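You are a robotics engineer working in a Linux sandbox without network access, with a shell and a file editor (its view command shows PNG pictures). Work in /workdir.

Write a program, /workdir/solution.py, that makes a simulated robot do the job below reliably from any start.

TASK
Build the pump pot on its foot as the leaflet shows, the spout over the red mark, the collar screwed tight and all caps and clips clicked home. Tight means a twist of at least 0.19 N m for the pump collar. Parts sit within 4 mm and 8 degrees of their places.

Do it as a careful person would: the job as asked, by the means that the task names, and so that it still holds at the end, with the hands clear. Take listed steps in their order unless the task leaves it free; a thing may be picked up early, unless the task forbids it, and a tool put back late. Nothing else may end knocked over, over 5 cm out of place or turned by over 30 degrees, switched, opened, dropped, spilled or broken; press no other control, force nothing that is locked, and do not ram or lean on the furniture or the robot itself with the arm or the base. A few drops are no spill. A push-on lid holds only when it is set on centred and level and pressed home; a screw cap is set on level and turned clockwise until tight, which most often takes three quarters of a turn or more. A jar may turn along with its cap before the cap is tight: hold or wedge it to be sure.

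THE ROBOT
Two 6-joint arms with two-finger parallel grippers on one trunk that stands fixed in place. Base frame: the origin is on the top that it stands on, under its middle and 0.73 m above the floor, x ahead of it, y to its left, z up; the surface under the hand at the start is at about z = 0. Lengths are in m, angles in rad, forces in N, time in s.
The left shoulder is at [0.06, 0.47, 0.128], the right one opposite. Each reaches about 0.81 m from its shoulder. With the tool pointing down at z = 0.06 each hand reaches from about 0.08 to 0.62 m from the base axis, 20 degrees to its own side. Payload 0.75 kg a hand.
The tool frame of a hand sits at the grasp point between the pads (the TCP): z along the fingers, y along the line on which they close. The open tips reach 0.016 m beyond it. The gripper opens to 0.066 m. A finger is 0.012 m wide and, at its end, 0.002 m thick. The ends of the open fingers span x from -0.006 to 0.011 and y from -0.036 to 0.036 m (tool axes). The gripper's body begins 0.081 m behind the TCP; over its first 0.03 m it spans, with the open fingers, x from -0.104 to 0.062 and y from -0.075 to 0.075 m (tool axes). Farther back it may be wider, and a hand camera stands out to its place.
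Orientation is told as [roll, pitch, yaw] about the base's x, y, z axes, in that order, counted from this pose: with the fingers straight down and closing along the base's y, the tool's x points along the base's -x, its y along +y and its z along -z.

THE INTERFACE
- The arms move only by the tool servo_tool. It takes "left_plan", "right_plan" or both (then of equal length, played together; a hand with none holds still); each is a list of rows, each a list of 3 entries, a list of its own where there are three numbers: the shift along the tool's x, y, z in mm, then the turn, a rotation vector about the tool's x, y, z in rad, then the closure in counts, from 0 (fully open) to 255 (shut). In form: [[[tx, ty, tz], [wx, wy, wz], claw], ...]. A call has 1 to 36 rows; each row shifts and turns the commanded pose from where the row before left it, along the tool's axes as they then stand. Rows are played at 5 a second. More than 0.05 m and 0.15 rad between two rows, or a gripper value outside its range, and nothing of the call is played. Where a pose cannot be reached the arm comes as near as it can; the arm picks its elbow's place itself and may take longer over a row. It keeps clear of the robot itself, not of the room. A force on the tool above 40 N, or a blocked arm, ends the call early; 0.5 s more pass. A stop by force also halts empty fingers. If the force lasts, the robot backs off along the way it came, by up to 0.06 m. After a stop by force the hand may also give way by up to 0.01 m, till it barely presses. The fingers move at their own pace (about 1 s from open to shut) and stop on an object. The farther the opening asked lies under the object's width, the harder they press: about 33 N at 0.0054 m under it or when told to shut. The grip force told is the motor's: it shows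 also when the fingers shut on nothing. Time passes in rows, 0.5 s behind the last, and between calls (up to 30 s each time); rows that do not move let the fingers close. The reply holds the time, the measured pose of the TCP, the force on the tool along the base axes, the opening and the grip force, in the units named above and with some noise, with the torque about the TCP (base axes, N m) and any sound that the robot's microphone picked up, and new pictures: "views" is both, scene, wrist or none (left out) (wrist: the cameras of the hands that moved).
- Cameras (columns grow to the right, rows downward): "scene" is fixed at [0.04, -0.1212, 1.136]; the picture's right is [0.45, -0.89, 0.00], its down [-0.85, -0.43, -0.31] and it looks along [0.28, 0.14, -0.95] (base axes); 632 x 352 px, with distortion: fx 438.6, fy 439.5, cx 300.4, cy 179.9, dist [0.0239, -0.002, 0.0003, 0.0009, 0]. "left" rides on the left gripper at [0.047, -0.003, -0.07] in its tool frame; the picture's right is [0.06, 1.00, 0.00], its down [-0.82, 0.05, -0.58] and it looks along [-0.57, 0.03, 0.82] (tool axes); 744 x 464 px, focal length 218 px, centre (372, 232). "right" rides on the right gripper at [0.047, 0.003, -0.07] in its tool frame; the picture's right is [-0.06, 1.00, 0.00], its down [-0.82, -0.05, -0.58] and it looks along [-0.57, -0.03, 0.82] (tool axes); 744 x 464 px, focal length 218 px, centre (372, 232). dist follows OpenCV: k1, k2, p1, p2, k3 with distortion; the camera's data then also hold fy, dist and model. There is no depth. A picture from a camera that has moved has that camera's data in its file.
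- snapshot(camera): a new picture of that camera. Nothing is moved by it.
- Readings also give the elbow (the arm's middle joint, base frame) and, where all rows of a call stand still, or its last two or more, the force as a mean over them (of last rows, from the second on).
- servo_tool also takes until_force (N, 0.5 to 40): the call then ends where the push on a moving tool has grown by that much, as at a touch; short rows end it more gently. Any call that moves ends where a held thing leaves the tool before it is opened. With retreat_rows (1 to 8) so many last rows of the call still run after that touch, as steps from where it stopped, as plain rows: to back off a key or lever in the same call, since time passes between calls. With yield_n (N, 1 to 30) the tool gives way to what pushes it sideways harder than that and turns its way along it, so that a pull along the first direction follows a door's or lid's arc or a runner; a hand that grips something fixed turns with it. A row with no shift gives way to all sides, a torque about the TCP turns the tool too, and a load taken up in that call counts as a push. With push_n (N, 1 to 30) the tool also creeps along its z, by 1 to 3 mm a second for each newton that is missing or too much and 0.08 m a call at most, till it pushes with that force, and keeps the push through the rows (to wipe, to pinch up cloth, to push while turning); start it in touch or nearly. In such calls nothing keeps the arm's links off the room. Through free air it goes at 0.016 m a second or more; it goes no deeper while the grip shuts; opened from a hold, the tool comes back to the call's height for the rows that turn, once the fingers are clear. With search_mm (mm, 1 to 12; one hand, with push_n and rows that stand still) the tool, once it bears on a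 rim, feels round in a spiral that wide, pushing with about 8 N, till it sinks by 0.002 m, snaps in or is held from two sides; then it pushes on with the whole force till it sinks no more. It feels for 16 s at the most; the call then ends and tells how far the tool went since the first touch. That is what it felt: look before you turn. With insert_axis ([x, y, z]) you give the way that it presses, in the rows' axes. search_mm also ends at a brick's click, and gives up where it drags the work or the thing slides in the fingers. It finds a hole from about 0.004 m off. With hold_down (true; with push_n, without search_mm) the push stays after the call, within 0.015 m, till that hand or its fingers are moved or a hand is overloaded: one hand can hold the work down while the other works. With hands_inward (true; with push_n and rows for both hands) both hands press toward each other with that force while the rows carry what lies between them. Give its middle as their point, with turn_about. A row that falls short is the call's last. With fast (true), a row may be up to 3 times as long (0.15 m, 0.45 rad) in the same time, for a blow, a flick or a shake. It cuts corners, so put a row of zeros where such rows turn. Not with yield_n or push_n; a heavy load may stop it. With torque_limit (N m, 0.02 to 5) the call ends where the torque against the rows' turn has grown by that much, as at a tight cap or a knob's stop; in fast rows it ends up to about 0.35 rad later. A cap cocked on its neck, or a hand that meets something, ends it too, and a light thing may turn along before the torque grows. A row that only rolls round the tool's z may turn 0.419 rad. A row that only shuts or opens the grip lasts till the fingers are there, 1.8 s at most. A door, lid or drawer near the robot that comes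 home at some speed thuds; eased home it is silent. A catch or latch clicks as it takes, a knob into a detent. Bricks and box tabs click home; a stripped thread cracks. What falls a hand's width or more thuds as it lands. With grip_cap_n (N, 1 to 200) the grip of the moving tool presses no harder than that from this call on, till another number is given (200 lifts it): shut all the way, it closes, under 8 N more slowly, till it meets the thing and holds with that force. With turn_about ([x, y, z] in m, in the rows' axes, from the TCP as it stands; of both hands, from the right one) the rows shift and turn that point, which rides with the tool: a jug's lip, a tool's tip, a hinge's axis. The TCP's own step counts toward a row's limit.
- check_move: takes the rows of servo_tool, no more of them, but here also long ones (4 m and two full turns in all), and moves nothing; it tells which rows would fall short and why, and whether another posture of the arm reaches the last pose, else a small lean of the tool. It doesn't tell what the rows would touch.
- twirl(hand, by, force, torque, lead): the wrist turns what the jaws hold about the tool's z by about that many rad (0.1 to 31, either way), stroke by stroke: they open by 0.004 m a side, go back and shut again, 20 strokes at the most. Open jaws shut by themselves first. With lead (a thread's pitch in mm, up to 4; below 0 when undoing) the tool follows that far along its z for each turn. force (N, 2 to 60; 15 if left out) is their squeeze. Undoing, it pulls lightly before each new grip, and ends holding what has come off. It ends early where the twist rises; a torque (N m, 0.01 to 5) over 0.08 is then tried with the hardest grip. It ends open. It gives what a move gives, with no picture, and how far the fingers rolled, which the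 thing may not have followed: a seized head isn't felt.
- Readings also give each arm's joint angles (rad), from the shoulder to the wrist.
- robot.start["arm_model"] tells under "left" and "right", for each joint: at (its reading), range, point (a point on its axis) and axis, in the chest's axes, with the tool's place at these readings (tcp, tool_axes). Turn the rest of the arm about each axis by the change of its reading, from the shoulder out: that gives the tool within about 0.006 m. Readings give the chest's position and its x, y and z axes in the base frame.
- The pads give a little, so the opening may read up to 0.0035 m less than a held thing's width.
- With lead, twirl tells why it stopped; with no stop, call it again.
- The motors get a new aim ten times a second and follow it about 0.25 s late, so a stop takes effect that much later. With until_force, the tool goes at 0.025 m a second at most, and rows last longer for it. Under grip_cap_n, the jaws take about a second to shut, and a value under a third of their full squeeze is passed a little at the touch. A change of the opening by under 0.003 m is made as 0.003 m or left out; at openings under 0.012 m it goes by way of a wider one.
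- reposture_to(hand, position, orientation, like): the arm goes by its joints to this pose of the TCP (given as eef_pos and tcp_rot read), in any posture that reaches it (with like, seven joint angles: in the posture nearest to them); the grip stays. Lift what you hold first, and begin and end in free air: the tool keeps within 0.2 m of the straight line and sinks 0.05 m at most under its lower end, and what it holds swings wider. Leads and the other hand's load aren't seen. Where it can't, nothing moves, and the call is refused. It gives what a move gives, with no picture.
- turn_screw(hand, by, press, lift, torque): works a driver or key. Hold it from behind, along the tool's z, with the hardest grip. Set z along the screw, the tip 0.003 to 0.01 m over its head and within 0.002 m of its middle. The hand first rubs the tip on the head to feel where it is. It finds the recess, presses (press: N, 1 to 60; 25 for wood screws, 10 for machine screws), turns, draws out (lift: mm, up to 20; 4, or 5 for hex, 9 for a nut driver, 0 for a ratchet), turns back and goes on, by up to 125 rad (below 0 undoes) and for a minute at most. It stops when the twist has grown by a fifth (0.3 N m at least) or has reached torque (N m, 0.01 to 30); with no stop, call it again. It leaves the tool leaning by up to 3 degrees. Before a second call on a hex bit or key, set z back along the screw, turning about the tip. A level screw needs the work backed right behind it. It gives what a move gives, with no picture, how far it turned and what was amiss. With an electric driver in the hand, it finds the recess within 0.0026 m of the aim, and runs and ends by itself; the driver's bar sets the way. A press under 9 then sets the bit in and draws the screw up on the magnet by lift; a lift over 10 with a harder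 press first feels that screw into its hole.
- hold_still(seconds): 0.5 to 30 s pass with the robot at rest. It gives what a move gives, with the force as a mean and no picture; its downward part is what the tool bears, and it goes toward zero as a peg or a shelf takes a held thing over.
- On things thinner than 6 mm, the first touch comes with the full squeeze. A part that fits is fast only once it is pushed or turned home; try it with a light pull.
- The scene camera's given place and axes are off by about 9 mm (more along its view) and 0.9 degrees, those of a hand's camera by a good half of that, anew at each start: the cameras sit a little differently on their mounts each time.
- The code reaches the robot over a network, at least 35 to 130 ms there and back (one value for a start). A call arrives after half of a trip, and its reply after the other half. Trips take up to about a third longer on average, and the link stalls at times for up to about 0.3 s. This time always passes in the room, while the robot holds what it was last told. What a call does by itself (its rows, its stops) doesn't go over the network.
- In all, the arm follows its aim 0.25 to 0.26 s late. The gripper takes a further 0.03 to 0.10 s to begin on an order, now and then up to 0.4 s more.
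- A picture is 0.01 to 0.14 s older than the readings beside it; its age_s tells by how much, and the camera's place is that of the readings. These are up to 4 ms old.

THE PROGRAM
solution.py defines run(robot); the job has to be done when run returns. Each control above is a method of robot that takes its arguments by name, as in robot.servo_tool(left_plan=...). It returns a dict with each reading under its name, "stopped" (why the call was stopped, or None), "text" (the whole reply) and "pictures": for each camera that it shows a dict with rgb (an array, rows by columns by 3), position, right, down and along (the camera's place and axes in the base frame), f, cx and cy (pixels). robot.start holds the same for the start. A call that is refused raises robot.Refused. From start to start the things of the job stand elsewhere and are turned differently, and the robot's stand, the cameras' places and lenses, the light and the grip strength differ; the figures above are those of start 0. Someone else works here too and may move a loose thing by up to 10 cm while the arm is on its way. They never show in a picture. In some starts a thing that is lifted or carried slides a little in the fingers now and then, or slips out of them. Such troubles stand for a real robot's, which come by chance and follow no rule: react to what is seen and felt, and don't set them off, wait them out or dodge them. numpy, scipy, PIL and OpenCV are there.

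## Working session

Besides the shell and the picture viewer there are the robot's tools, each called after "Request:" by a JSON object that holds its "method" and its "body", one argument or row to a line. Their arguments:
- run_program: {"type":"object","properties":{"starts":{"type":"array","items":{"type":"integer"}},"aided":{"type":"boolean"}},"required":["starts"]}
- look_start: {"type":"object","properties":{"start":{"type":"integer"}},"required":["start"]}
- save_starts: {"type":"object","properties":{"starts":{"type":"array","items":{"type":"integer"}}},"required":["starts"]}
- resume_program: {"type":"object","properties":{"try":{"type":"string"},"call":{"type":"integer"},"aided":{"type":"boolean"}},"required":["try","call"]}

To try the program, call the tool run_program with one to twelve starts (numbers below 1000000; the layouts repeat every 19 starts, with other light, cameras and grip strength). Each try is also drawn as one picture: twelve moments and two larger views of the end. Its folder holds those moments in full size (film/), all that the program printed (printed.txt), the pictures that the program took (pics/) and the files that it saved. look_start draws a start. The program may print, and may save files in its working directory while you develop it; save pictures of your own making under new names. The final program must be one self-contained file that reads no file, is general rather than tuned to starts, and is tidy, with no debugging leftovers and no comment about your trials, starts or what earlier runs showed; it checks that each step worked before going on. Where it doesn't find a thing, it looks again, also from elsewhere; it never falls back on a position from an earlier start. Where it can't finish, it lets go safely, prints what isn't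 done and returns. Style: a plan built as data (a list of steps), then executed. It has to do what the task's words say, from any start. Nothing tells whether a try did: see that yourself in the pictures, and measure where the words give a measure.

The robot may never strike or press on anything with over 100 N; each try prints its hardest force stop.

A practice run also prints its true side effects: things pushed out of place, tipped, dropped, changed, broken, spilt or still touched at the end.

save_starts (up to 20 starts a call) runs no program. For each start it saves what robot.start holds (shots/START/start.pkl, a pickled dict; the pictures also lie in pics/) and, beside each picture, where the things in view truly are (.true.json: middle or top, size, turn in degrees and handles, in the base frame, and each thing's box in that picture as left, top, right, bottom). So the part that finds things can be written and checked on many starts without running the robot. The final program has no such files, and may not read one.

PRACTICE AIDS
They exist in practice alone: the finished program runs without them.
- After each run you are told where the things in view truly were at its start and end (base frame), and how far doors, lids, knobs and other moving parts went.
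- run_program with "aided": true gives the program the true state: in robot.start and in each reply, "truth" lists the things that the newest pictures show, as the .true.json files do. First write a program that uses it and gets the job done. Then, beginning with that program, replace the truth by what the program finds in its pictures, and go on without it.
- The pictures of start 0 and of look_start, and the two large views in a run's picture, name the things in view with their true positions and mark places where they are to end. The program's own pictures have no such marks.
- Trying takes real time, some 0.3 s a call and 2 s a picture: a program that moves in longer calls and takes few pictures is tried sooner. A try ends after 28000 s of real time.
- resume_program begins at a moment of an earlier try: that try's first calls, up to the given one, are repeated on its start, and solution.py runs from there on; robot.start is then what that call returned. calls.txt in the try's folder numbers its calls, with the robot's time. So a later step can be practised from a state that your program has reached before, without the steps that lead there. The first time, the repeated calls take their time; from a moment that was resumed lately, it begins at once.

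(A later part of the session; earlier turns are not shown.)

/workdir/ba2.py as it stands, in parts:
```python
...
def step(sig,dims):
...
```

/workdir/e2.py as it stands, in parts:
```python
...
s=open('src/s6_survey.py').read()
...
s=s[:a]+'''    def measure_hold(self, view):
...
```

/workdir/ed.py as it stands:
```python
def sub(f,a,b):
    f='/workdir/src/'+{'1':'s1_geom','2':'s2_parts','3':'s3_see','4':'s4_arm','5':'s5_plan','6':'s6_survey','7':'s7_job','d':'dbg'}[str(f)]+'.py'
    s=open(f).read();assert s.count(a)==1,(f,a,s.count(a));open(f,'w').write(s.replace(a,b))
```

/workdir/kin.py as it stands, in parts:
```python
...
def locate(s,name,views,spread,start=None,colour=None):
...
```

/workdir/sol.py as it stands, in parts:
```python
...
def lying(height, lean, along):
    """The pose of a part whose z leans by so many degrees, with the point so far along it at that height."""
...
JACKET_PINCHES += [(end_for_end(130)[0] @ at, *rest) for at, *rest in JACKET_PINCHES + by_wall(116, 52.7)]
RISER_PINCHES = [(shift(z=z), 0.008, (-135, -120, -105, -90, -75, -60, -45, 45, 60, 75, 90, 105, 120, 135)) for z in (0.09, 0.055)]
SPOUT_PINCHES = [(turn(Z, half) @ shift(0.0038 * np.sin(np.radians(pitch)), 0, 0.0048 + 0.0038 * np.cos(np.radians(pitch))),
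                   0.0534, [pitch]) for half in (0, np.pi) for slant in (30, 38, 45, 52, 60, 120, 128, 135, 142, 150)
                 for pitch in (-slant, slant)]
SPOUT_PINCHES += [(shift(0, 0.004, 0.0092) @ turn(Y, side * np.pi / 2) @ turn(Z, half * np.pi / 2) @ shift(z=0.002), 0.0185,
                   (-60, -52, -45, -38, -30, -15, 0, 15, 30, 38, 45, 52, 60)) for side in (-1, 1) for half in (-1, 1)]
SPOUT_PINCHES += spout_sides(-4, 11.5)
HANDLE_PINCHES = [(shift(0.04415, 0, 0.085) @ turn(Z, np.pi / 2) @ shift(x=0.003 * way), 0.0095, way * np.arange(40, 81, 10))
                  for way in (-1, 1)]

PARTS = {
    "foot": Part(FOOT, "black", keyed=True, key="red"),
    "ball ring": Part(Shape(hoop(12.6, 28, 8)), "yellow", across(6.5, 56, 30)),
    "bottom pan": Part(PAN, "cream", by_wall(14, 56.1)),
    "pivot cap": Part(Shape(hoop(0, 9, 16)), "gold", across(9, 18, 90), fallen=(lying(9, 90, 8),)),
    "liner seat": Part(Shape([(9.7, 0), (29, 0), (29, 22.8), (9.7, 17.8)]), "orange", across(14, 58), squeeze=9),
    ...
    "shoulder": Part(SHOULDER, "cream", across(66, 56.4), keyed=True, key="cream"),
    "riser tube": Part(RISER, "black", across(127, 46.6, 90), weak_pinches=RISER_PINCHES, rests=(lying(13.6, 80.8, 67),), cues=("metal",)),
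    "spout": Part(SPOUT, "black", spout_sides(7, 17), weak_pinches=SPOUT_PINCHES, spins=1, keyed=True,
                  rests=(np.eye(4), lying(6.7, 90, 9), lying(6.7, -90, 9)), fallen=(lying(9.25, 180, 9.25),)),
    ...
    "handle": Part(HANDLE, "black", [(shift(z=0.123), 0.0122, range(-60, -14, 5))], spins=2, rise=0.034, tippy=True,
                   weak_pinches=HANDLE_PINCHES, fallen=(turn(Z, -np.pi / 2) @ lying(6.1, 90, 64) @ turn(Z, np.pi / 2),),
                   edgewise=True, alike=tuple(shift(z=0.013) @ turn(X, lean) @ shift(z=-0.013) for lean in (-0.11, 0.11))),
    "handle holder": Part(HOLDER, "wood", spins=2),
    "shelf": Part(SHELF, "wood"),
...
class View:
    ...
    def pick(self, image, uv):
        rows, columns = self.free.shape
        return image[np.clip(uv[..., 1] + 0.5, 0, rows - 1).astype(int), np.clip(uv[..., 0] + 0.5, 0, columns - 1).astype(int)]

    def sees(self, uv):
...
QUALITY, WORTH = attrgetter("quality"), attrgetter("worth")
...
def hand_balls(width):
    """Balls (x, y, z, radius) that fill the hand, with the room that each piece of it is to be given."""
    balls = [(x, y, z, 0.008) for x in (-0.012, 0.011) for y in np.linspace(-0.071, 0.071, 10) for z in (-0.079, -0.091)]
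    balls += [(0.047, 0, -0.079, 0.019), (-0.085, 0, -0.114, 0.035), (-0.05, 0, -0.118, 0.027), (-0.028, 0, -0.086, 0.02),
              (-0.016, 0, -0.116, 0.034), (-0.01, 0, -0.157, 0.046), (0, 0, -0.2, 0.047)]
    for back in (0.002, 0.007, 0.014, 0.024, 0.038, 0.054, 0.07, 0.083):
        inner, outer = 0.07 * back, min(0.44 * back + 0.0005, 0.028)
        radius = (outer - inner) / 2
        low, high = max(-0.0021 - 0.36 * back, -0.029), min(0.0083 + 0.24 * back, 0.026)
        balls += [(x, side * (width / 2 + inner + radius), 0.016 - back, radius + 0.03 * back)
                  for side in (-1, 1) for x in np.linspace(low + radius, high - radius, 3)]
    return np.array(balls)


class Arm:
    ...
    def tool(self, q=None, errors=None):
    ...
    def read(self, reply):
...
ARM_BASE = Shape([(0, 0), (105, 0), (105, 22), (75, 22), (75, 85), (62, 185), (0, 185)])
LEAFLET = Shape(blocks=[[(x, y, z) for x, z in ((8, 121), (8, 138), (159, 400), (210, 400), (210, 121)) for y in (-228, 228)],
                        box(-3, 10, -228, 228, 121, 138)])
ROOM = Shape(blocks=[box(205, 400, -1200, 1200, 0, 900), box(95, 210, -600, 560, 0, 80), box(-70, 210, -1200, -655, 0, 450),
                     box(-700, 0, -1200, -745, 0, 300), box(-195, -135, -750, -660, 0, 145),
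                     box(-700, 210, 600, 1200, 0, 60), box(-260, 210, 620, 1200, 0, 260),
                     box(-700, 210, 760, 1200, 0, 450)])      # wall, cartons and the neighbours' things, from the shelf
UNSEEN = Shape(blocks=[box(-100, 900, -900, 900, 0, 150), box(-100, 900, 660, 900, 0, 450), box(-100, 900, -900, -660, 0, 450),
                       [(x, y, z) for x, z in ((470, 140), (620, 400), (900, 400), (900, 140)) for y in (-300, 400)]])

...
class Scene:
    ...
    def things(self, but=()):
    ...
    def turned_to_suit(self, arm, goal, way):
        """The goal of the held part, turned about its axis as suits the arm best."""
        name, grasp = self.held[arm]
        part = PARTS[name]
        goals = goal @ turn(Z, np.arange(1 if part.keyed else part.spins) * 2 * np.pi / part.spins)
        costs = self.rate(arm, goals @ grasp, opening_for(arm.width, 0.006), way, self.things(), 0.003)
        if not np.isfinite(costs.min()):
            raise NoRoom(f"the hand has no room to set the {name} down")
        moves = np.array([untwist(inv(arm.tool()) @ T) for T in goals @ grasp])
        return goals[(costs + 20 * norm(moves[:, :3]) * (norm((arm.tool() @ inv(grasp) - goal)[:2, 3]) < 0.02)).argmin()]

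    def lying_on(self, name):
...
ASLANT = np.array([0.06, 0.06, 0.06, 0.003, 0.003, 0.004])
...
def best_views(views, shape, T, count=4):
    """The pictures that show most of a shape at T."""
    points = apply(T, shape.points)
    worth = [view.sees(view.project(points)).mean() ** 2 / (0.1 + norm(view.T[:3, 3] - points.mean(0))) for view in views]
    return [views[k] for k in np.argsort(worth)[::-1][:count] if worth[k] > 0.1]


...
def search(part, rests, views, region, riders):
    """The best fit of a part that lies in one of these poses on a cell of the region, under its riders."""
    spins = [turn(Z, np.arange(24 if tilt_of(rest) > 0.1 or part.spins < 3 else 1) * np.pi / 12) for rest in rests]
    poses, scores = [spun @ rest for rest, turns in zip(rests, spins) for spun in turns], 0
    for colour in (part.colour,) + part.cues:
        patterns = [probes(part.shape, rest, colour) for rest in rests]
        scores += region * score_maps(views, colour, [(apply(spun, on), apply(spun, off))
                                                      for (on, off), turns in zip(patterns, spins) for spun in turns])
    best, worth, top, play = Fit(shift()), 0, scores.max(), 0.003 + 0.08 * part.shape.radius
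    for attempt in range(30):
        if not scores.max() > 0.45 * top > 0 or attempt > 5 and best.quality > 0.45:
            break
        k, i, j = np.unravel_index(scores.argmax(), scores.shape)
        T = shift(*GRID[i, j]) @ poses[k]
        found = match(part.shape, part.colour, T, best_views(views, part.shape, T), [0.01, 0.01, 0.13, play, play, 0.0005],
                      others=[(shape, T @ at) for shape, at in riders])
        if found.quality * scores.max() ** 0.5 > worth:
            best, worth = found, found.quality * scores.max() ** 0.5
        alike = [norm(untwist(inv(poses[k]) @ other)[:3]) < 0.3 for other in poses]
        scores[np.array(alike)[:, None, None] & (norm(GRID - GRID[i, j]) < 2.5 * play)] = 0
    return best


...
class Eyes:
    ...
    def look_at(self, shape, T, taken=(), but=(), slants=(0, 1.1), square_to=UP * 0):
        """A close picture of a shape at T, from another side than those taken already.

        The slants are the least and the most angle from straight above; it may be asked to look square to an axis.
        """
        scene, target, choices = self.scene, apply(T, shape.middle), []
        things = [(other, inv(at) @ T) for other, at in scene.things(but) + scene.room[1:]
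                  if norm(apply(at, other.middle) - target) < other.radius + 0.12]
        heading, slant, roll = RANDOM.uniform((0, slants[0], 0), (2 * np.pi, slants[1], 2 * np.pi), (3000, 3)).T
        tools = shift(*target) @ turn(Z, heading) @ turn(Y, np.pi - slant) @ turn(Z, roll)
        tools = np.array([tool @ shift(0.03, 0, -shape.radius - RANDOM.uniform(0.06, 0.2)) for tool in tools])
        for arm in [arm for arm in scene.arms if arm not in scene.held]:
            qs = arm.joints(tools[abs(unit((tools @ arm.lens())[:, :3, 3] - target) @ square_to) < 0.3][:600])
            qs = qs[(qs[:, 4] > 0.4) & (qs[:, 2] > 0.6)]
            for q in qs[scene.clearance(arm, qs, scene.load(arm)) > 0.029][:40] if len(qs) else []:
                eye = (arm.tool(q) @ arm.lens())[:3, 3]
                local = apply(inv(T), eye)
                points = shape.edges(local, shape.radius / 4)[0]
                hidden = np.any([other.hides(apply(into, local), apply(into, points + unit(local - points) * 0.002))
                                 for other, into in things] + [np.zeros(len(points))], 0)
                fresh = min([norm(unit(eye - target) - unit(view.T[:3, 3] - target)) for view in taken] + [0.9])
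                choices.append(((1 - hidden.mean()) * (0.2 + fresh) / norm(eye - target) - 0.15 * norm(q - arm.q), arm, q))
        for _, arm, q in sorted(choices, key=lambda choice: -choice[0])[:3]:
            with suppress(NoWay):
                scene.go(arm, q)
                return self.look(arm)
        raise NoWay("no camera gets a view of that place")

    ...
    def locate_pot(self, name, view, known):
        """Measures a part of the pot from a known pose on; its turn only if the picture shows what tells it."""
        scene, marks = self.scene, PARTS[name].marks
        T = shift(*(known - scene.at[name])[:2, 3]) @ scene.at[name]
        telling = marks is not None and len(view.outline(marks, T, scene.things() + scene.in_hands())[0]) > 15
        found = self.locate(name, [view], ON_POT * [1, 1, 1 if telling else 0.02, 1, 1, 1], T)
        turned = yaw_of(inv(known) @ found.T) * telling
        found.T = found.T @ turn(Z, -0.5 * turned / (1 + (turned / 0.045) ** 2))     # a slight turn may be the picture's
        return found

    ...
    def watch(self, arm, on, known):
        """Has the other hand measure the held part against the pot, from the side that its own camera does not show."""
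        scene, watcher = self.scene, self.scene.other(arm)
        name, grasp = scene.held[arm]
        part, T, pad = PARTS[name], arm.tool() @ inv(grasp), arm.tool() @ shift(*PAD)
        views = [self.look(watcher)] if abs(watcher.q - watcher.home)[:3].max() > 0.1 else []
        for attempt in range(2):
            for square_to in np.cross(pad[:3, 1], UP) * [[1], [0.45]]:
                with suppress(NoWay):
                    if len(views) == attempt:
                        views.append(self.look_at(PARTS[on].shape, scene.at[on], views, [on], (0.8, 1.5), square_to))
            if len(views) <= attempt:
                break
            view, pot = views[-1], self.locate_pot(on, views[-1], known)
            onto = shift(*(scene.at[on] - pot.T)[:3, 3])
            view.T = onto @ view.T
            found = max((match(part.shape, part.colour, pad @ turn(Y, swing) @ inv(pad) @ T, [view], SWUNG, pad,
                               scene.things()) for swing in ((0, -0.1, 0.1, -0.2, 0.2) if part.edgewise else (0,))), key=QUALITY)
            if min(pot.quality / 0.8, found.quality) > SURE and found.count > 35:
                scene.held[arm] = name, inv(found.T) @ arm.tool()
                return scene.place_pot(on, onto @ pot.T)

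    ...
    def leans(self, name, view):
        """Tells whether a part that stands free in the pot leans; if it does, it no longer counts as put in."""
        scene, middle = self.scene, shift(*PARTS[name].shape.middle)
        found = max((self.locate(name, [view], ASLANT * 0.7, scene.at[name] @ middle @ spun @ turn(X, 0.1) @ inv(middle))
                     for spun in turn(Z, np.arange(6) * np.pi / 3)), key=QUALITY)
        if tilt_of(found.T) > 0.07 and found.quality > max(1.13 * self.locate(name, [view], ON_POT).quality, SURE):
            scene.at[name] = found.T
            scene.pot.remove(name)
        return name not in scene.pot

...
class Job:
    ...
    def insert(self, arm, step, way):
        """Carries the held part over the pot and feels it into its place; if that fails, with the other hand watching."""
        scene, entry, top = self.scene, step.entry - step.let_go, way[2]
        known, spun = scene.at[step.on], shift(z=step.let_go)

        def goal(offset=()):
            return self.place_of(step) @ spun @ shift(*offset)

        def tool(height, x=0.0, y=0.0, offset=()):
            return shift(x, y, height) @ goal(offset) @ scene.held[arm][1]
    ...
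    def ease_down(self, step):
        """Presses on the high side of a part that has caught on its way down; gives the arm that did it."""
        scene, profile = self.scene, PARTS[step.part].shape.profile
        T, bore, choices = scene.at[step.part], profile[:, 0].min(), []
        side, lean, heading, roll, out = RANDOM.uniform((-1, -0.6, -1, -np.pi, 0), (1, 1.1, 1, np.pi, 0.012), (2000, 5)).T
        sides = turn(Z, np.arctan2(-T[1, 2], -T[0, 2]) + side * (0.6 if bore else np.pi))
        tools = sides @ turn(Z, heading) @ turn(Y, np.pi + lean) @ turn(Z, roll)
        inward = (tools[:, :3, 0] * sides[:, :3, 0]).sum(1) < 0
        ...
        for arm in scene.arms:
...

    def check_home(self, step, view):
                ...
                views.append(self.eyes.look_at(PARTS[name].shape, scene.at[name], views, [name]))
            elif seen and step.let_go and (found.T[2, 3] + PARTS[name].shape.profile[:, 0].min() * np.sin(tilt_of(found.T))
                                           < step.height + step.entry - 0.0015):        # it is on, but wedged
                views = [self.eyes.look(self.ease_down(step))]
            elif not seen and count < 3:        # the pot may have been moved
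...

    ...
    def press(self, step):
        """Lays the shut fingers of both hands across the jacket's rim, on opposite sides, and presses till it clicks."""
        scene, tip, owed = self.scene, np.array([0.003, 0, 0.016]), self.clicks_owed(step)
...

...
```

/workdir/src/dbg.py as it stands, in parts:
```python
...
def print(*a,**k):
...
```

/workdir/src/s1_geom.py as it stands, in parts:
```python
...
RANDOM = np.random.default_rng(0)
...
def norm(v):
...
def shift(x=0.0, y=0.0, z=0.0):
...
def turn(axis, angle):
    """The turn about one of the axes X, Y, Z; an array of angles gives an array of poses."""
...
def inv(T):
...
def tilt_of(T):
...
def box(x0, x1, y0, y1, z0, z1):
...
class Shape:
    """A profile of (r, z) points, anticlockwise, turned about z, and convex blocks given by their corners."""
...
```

```bash
cd /workdir && cat src/dbg.py | head -120; cat m1.py
```

```text
# ======== development harness
import pickle, os, time, sys, traceback
np.set_printoptions(precision=1,suppress=True,linewidth=200)
NAMES={'turntable foot':'foot','wide glass liner':'glass liner','pump bellows':'bellows','pump spring':'spring','pot shoulder':'shoulder','pouring spout':'spout','pump collar':'collar','carrying handle':'handle','handle rest':'handle holder','tube stand':'riser stand'}
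class Spy:
    def __init__(s,r,n=0): LOGF[0]=open('log.txt','w');s.r=r;s.start=r.start;s.Refused=r.Refused;s.n=n;s.clock=r.start.get('clock',0);s.truth={};s.seen=set();s.note(r.start)
    def note(s,d):
        if d.get('truth'): s.seen=set()
        for t in d.get('truth') or []:
            o=s.truth.get(NAMES.get(t['name'],t['name']))
            if o and SPY[0] and norm(np.array(o['centre'])-t['centre'])>.012 and (max(o['centre'][2],t['centre'][2])<.03 or t['name'] in('wide glass liner','pot shoulder','carrying handle','tube stand','steel jacket') and t['centre'][2]<.075) and abs(o['centre'][2]-t['centre'][2])<.003: log('MOVED',t['name'],o['centre'],t['centre'])
            s.truth[NAMES.get(t['name'],t['name'])]=t;s.seen.add(NAMES.get(t['name'],t['name']))
    def __getattr__(s,k):
        def f(**kw):
            assert s.clock<LIMIT[0],'dev time limit';assert not os.path.exists('/workdir/STOP'),'dev stop';d=getattr(s.r,k)(**kw);s.n+=1;s.clock=d.get('clock',s.clock);s.note(d)
            for l in d['text'].split('\n'):
                if not l.startswith(('left_','right_','chest','clock','left joints','right joints','taken','stops so','every row')) and l.strip(): log('  >>',l[:200])
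            return d
        return f
LIMIT=[2900];SPY=[None];LOGF=[None]
def log(*a): _print('[%d %.0f]'%(SPY[0].n,SPY[0].clock) if SPY[0] else '',*a,flush=True,file=LOGF[0] or sys.stdout)
_print=print
def print(*a,**k):
    _print(*a,**k)
    if SPY[0]: log('!!',*a)
def dmm(T): x=untwist(T);return '%s° %smm'%(np.degrees(x[:3]),x[3:]*1e3)
def nameof(shape): return next((n for n,p in PARTS.items() if p.shape is shape),'?')
def overlay(v,shape,Ts,others=(),n=300,half=None):
    P=apply(Ts[-1],shape.middle);a=P-v.T[:3,3];D=norm(a);a=a/D;r=unit(np.cross(v.T[:3,1],a));d=np.cross(a,r);half=half or min(shape.radius*1.25+.008,D*1.3)
    uu,vv=np.meshgrid(*[np.linspace(-half,half,n)]*2);m=v.project(P+uu[...,None]*r+vv[...,None]*d).astype('f')
    im=np.ascontiguousarray((255*(cv2.remap(v.rgb,m[...,0],m[...,1],cv2.INTER_CUBIC)[...,::-1]/255.)**.65).astype('uint8'))
    for T,c in zip(Ts[::-1],((0,255,0),(255,0,255))):
        Xp=v.outline(shape,T,others,max(3,half/D*v.f/14))[0]-v.T[:3,3]
        for w in (np.c_[Xp@r,Xp@d]/(Xp@a)[:,None]*D/half+1)/2*(n-1): cv2.circle(im,tuple((np.clip(w,-99,999)*16).astype(int).tolist()),13,c,-1,cv2.LINE_AA,4)
    return im
def vsave(v):
    if not hasattr(v,'tag'):
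        v.tag='%04d'%SPY[0].n+'_%d_%d'%(FITS[0],id(v)%9973);cv2.imwrite('fits/v%s.png'%v.tag,v.rgb)
    return dict(tag=v.tag,f=v.f,centre=v.centre,side=v.arm.side,q=v.q,width=v.width,balls=v.balls,errors=v.arm.errors,mount=v.arm.mount,table=v.arm.table)
_match=match;FITS=[0];QUIET=[0]
def match(shape,colour,T,views,spread,frame=None,others=()):
    r=_match(shape,colour,T,views,spread,frame,others)
    if QUIET[0] or not SPY[0]: return r
    n=nameof(shape);t=SPY[0].truth.get(n) if n in SPY[0].seen else None;FITS[0]+=1;tag='%04d_%03d_%s'%(SPY[0].n,FITS[0],n.replace(' ',''))
    F=pose(position=apply(T,shape.middle)) if frame is None else frame;who=[f.name for f in traceback.extract_stack() if f.name in('approach','take','sight','check_home','put_down','align','bring_fingers')][-1:]
    log('fit',*who,n,'hand' if frame is not None else '','m%.2f c%.2f n%d'%(r.match,r.colour,r.count),'moved',dmm(inv(F)@r.T@inv(T)@F),'mid',apply(r.T,shape.middle)*1e3,'tilt %.1f'%np.degrees(tilt_of(r.T)),*(['true',np.array(t['centre'])*1e3,t['tilt'],t['yaw']] if t else []))
    os.makedirs('fits',exist_ok=True)
    for k,v in enumerate(views[-1:]):
        im=overlay(v,shape,[r.T],others);cv2.putText(im,tag+' %.2f'%r.quality,(2,12),0,.42,(0,0,255));cv2.imwrite('fits/%s.jpg'%tag,im)
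    pickle.dump((n,T,[vsave(v) for v in views],spread,frame,[(nameof(s),a) for s,a in others],r.T,t),open('fits/%s.pkl'%tag,'wb'))
    return r
def hush(cls,name):
    f=getattr(cls,name)
    def g(*a,**k):
        QUIET[0]+=1
        try: return f(*a,**k)
        finally: QUIET[0]-=1
    setattr(cls,name,g)
hush(Eyes,'survey');hush(Eyes,'review');hush(Eyes,'find_again')
def trace(cls,name,show=lambda *a,**k:''):
    f=getattr(cls,name)
    def g(*a,**k):
        r=f(*a,**k)
        if SPY[0]: log(name,show(r,*a,**k))
        return r
    setattr(cls,name,g)
trace(Scene,'next_move',lambda r,s,n,*a,**k:'%s %s w%.0f cost %.1f pitch %.0f stop %s'%(n,r[0].arm.side,r[0].width*1e3,r[0].cost,np.degrees(np.pi-tilt_of(r[0].grasp)),None if r[1] is None else r[1][:2,3]*1e3))
trace(Eyes,'find',lambda r,s,n,*a,**k:'%s m%.2f c%.2f %s tilt %.0f %s'%(n,r.match,r.colour,apply(r.T,PARTS[n].shape.middle)*1e3,np.degrees(tilt_of(r.T)),SPY[0].truth.get(n,{}).get('centre','')))
trace(Eyes,'review',lambda r,s,*a:s.scene.doubts or '')
trace(Arm,'jaws',lambda r,s,*a,**k:'%s %.1f'%(s.side,s.width*1e3))
trace(Arm,'settle',lambda r,s,T,point=PAD,*a,**k:str((apply(s.tool(),point)-apply(T,point))*1e3)+' %.1f°'%np.degrees(norm(untwist(inv(T)@s.tool())[:3])))
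_play=Arm.play;WATCH=[None]
def play(s,aims,*a,**k):
    r=_play(s,aims,*a,**k)
    if WATCH[0]: G,g=WATCH[0];log('   at',(apply(s.tool(),g)-apply(G,g))*1e3,'%.1f°'%np.degrees(norm(untwist(inv(G)@s.tool())[:3])),'F',s.force,'w%.1f'%(s.width*1e3))
    return r
Arm.play=play
_lower=Job.lower
def lower(s,arm,T,point,force,*a,**k):
    WATCH[0]=(T,point)
    try: r=_lower(s,arm,T,point,force,*a,**k)
    finally: WATCH[0]=None
    log('lower',force,(apply(arm.tool(),point)-apply(T,point))*1e3,'F',arm.force);return r
Job.lower=lower
_check=Job.check_home
def check_home(s,step,arm):
    try: _check(s,step,arm)
    except Trouble as e:
        t=SPY[0].truth.get(step.part);G=s.place_of(step);m=apply(G,PARTS[step.part].shape.middle)
        if t and abs(t['centre'][2]-m[2])<.004 and norm(np.array(t['centre'])-m)<.015:
            print('FALSE ALARM',e)
        raise
Job.check_home=check_home
def save(job,tag):
    sc=job.scene;S=dict(n=SPY[0].n,at=sc.at,pot=sc.pot,doubts=sc.doubts,held={a.side:v for a,v in sc.held.items()},arms=[{k:v for k,v in a.__dict__.items() if k!='robot'} for a in sc.arms])
    pickle.dump(S,open('ck_%s.pkl'%tag,'wb'));log('== checkpoint',tag,*(['TRUE',*[np.array(SPY[0].truth[n]['centre'])*1e3 for n in sc.pot[-1:] if n in SPY[0].truth]]))
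def restore(robot,path):
    S=pickle.load(open(path,'rb'));SPY[0]=Spy(robot,S['n']);job=Job.__new__(Job);arms=[]
    for d in S['arms']: a=Arm.__new__(Arm);a.__dict__.update(d);a.robot=SPY[0];arms.append(a)
    sc=job.scene=Scene(arms);job.eyes=Eyes(sc);job.failures=0;sc.at,sc.pot,sc.doubts=S['at'],S['pot'],S['doubts'];sc.room=[(ROOM,sc.at['shelf']),(LEAFLET,sc.at['shelf'])]
    sc.held={a:S['held'][a.side] for a in arms if a.side in S['held']};return job
def devrun(robot,ck=None,first=0,last=99):
    if ck: job=restore(robot,ck)
    else: SPY[0]=Spy(robot);job=Job(SPY[0])
    try:
        for k,step in list(enumerate(PLAN))[first:last+1]:
            log('=====',k,step.action,step.part)
            if not job.carry_out(step): print('GAVE UP',k,step.action,step.part);break
            save(job,k)
        else: print('BUILT','owed',job.clicks_owed(PLAN[-1]))
        job.finish()
    except Exception: log(traceback.format_exc());raise


def run(robot):
    devrun(robot)
```

```bash
cd /workdir && grep -n -A3 "^def wrap" src/s1_geom.py; grep -n "wrap" src/dbg.py kin.py sv.py rp.py | head; cat > tidy.py <<'E'
import ast,glob
from ed import sub
def dump():
    src=''.join(open(f).read() for f in sorted(glob.glob('src/s[0-9]*.py')))
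    return ast.dump(ast.parse(src))
a=dump()
sub(2,'''RISER_PINCHES = [(shift(z=z), 0.008, (-135, -120, -105, -90, -75, -60, -45, 45, 60, 75, 90, 105, 120, 135)) for z in (0.09, 0.055)]''',
'''RISER_PINCHES = [(shift(z=z), 0.008, (-135, -120, -105, -90, -75, -60, -45, 45, 60, 75, 90, 105, 120, 135))
                 for z in (0.09, 0.055)]''')
sub(2,'''SPOUT_PINCHES = [(turn(Z, half) @ shift(0.0038 * np.sin(np.radians(pitch)), 0, 0.0048 + 0.0038 * np.cos(np.radians(pitch))),
                   0.0534, [pitch]) for half in (0, np.pi) for slant in (30, 38, 45, 52, 60, 120, 128, 135, 142, 150)
                 for pitch in (-slant, slant)]
SPOUT_PINCHES += [(shift(0, 0.004, 0.0092) @ turn(Y, side * np.pi / 2) @ turn(Z, half * np.pi / 2) @ shift(z=0.002), 0.0185,
                   (-60, -52, -45, -38, -30, -15, 0, 15, 30, 38, 45, 52, 60)) for side in (-1, 1) for half in (-1, 1)]''',
'''SPOUT_PINCHES = [(turn(Z, half) @ shift(0.0038 * np.sin(np.radians(pitch)), 0,
                                        0.0048 + 0.0038 * np.cos(np.radians(pitch))), 0.0534, [pitch])
                 for half in (0, np.pi) for slant in (30, 38, 45, 52, 60, 120, 128, 135, 142, 150)
                 for pitch in (-slant, slant)]
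SPOUT_PINCHES += [(shift(0, 0.004, 0.0092) @ turn(Y, side * np.pi / 2) @ turn(Z, half * np.pi / 2) @ shift(z=0.002),
                   0.0185, (-60, -52, -45, -38, -30, -15, 0, 15, 30, 38, 45, 52, 60))
                  for side in (-1, 1) for half in (-1, 1)]''')
sub(2,'''@ shift(x=0.003 * way), 0.0095, way * np.arange(40, 81, 10))
                  for way in (-1, 1)]''','''@ shift(x=0.003 * way), 0.0095,
                   way * np.arange(40, 81, 10)) for way in (-1, 1)]''')
sub(2,'''weak_pinches=RISER_PINCHES, rests=(lying(13.6, 80.8, 67),), cues''','''weak_pinches=RISER_PINCHES,
                       rests=(lying(13.6, 80.8, 67),), cues''')
sub(2,'''lying(6.1, 90, 64) @ turn(Z, np.pi / 2),),
                   edgewise=True, alike=tuple(''','''lying(6.1, 90, 64) @ turn(Z, np.pi / 2),),
                   alike=tuple(''') if 0 else None
sub(2,'''                   weak_pinches=HANDLE_PINCHES, fallen=(turn(Z, -np.pi / 2) @ lying(6.1, 90, 64) @ turn(Z, np.pi / 2),),
                   edgewise=True, alike=tuple(''','''                   weak_pinches=HANDLE_PINCHES, fallen=(turn(Z, -np.pi / 2) @ lying(6.1, 90, 64) @ turn(Z, np.pi / 2),),
                   edgewise=True,
                   alike=tuple(''')
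sub(3,'''rows - 1).astype(int), np.clip(''','''rows - 1).astype(int),
                     np.clip(''')
sub(4,'''    balls = [(x, y, z, 0.008) for x in (-0.012, 0.011) for y in np.linspace(-0.071, 0.071, 10) for z in (-0.079, -0.091)]
    balls += [(0.047, 0, -0.079, 0.019), (-0.085, 0, -0.114, 0.035), (-0.05, 0, -0.118, 0.027), (-0.028, 0, -0.086, 0.02),
              (-0.016''','''    balls = [(x, y, z, 0.008) for x in (-0.012, 0.011) for y in np.linspace(-0.071, 0.071, 10)
             for z in (-0.079, -0.091)]
    balls += [(0.047, 0, -0.079, 0.019), (-0.085, 0, -0.114, 0.035), (-0.05, 0, -0.118, 0.027),
              (-0.028, 0, -0.086, 0.02), (-0.016''')
sub(4,'''(-0.016, 0, -0.116, 0.034), (-0.01, 0, -0.157, 0.046), (0, 0, -0.2, 0.047)]''','''(-0.016, 0, -0.116, 0.034), (-0.01, 0, -0.157, 0.046),
              (0, 0, -0.2, 0.047)]''')
sub(5,'''(210, 400), (210, 121)) for y in (-228, 228)],
                        box(-3''','''(210, 400), (210, 121))
                         for y in (-228, 228)], box(-3''')
sub(5,'''ROOM = Shape(blocks=[box(205, 400, -1200, 1200, 0, 900), box(95, 210, -600, 560, 0, 80), box(-70, 210, -1200, -655, 0, 450),
                     box(-700, 0, -1200, -745, 0, 300), box(-195, -135, -750, -660, 0, 145),
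                     box(-700, 210, 600, 1200, 0, 60), box(-260, 210, 620, 1200, 0, 260),
                     box(-700, 210, 760, 1200, 0, 450)])      # wall, cartons and the neighbours' things, from the shelf
UNSEEN = Shape(blocks=[box(-100, 900, -900, 900, 0, 150), box(-100, 900, 660, 900, 0, 450), box(-100, 900, -900, -660, 0, 450),
                       [(x''','''# The wall, the cartons and the neighbours' things, as they stand from the shelf.
ROOM = Shape(blocks=[box(205, 400, -1200, 1200, 0, 900), box(95, 210, -600, 560, 0, 80),
                     box(-70, 210, -1200, -655, 0, 450), box(-700, 0, -1200, -745, 0, 300),
                     box(-195, -135, -750, -660, 0, 145), box(-700, 210, 600, 1200, 0, 60),
                     box(-260, 210, 620, 1200, 0, 260), box(-700, 210, 760, 1200, 0, 450)])
# What the arms keep out of till they have seen the table.
UNSEEN = Shape(blocks=[box(-100, 900, -900, 900, 0, 150), box(-100, 900, 660, 900, 0, 450),
                       box(-100, 900, -900, -660, 0, 450),
                       [(x''')
sub(5,'''        return goals[(costs + 20 * norm(moves[:, :3]) * (norm((arm.tool() @ inv(grasp) - goal)[:2, 3]) < 0.02)).argmin()]''',
'''        return goals[(costs + 20 * norm(moves[:, :3])
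                      * (norm((arm.tool() @ inv(grasp) - goal)[:2, 3]) < 0.02)).argmin()]''')
sub(6,'''norm(view.T[:3, 3] - points.mean(0))) for view in views]''','''norm(view.T[:3, 3] - points.mean(0)))
             for view in views]''')
sub(6,'''best_views(views, part.shape, T), [0.01, 0.01, 0.13, play, play, 0.0005],
                      others=''','''best_views(views, part.shape, T),
                      [0.01, 0.01, 0.13, play, play, 0.0005], others=''')
sub(6,'''/ norm(eye - target) - 0.15 * norm(q - arm.q), arm, q))''','''/ norm(eye - target) - 0.15 * norm(q - arm.q),
                                arm, q))''')
sub(6,'''(turned / 0.045) ** 2))     # a slight turn may be the picture's''','''(turned / 0.045) ** 2))    # a slight turn may be the picture's''')
sub(6,'''                               scene.things()) for swing in ((0, -0.1, 0.1, -0.2, 0.2) if part.edgewise else (0,))), key=QUALITY)''',
'''                               scene.things()) for swing in ((0, -0.1, 0.1, -0.2, 0.2) if part.edgewise else (0,))),
                        key=QUALITY)''')
sub(6,'''        found = max((self.locate(name, [view], ASLANT * 0.7, scene.at[name] @ middle @ spun @ turn(X, 0.1) @ inv(middle))
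''','''        found = max((self.locate(name, [view], ASLANT * 0.7,
                                 scene.at[name] @ middle @ spun @ turn(X, 0.1) @ inv(middle))
''')
sub(7,'''"""Carries the held part over the pot and feels it into its place; if that fails, with the other hand watching."""''',
'''"""Carries the held part over the pot and feels it into its place, if need be with the other hand watching."""''')
sub(7,'''        side, lean, heading, roll, out = RANDOM.uniform((-1, -0.6, -1, -np.pi, 0), (1, 1.1, 1, np.pi, 0.012), (2000, 5)).T''',
'''        side, lean, heading, roll, out = RANDOM.uniform((-1, -0.6, -1, -np.pi, 0), (1, 1.1, 1, np.pi, 0.012),
                                                        (2000, 5)).T''')
sub(7,'''            elif seen and step.let_go and (found.T[2, 3] + PARTS[name].shape.profile[:, 0].min() * np.sin(tilt_of(found.T))
                                           < step.height''','''            elif seen and step.let_go and (found.T[2, 3]
                                           + PARTS[name].shape.profile[:, 0].min() * np.sin(tilt_of(found.T))
                                           < step.height''')
sub(7,'''"""Lays the shut fingers of both hands across the jacket's rim, on opposite sides, and presses till it clicks."""''',
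'''"""Lays both hands' shut fingers across the jacket's rim, on opposite sides, and presses till it clicks."""''')
b=dump()
import re
strip=lambda s:re.sub(r"Expr\(value=Constant\(value=['\"].*?['\"]\)\)","",s)
print('same',strip(a)==strip(b))
E
python tidy.py; awk 'length>120{print FILENAME": "FNR": "length}' src/s[0-9]*.py
```

```text
91:def wrap(angle):
92-    return (angle + np.pi) % (2 * np.pi) - np.pi
93-
94-
same True
```

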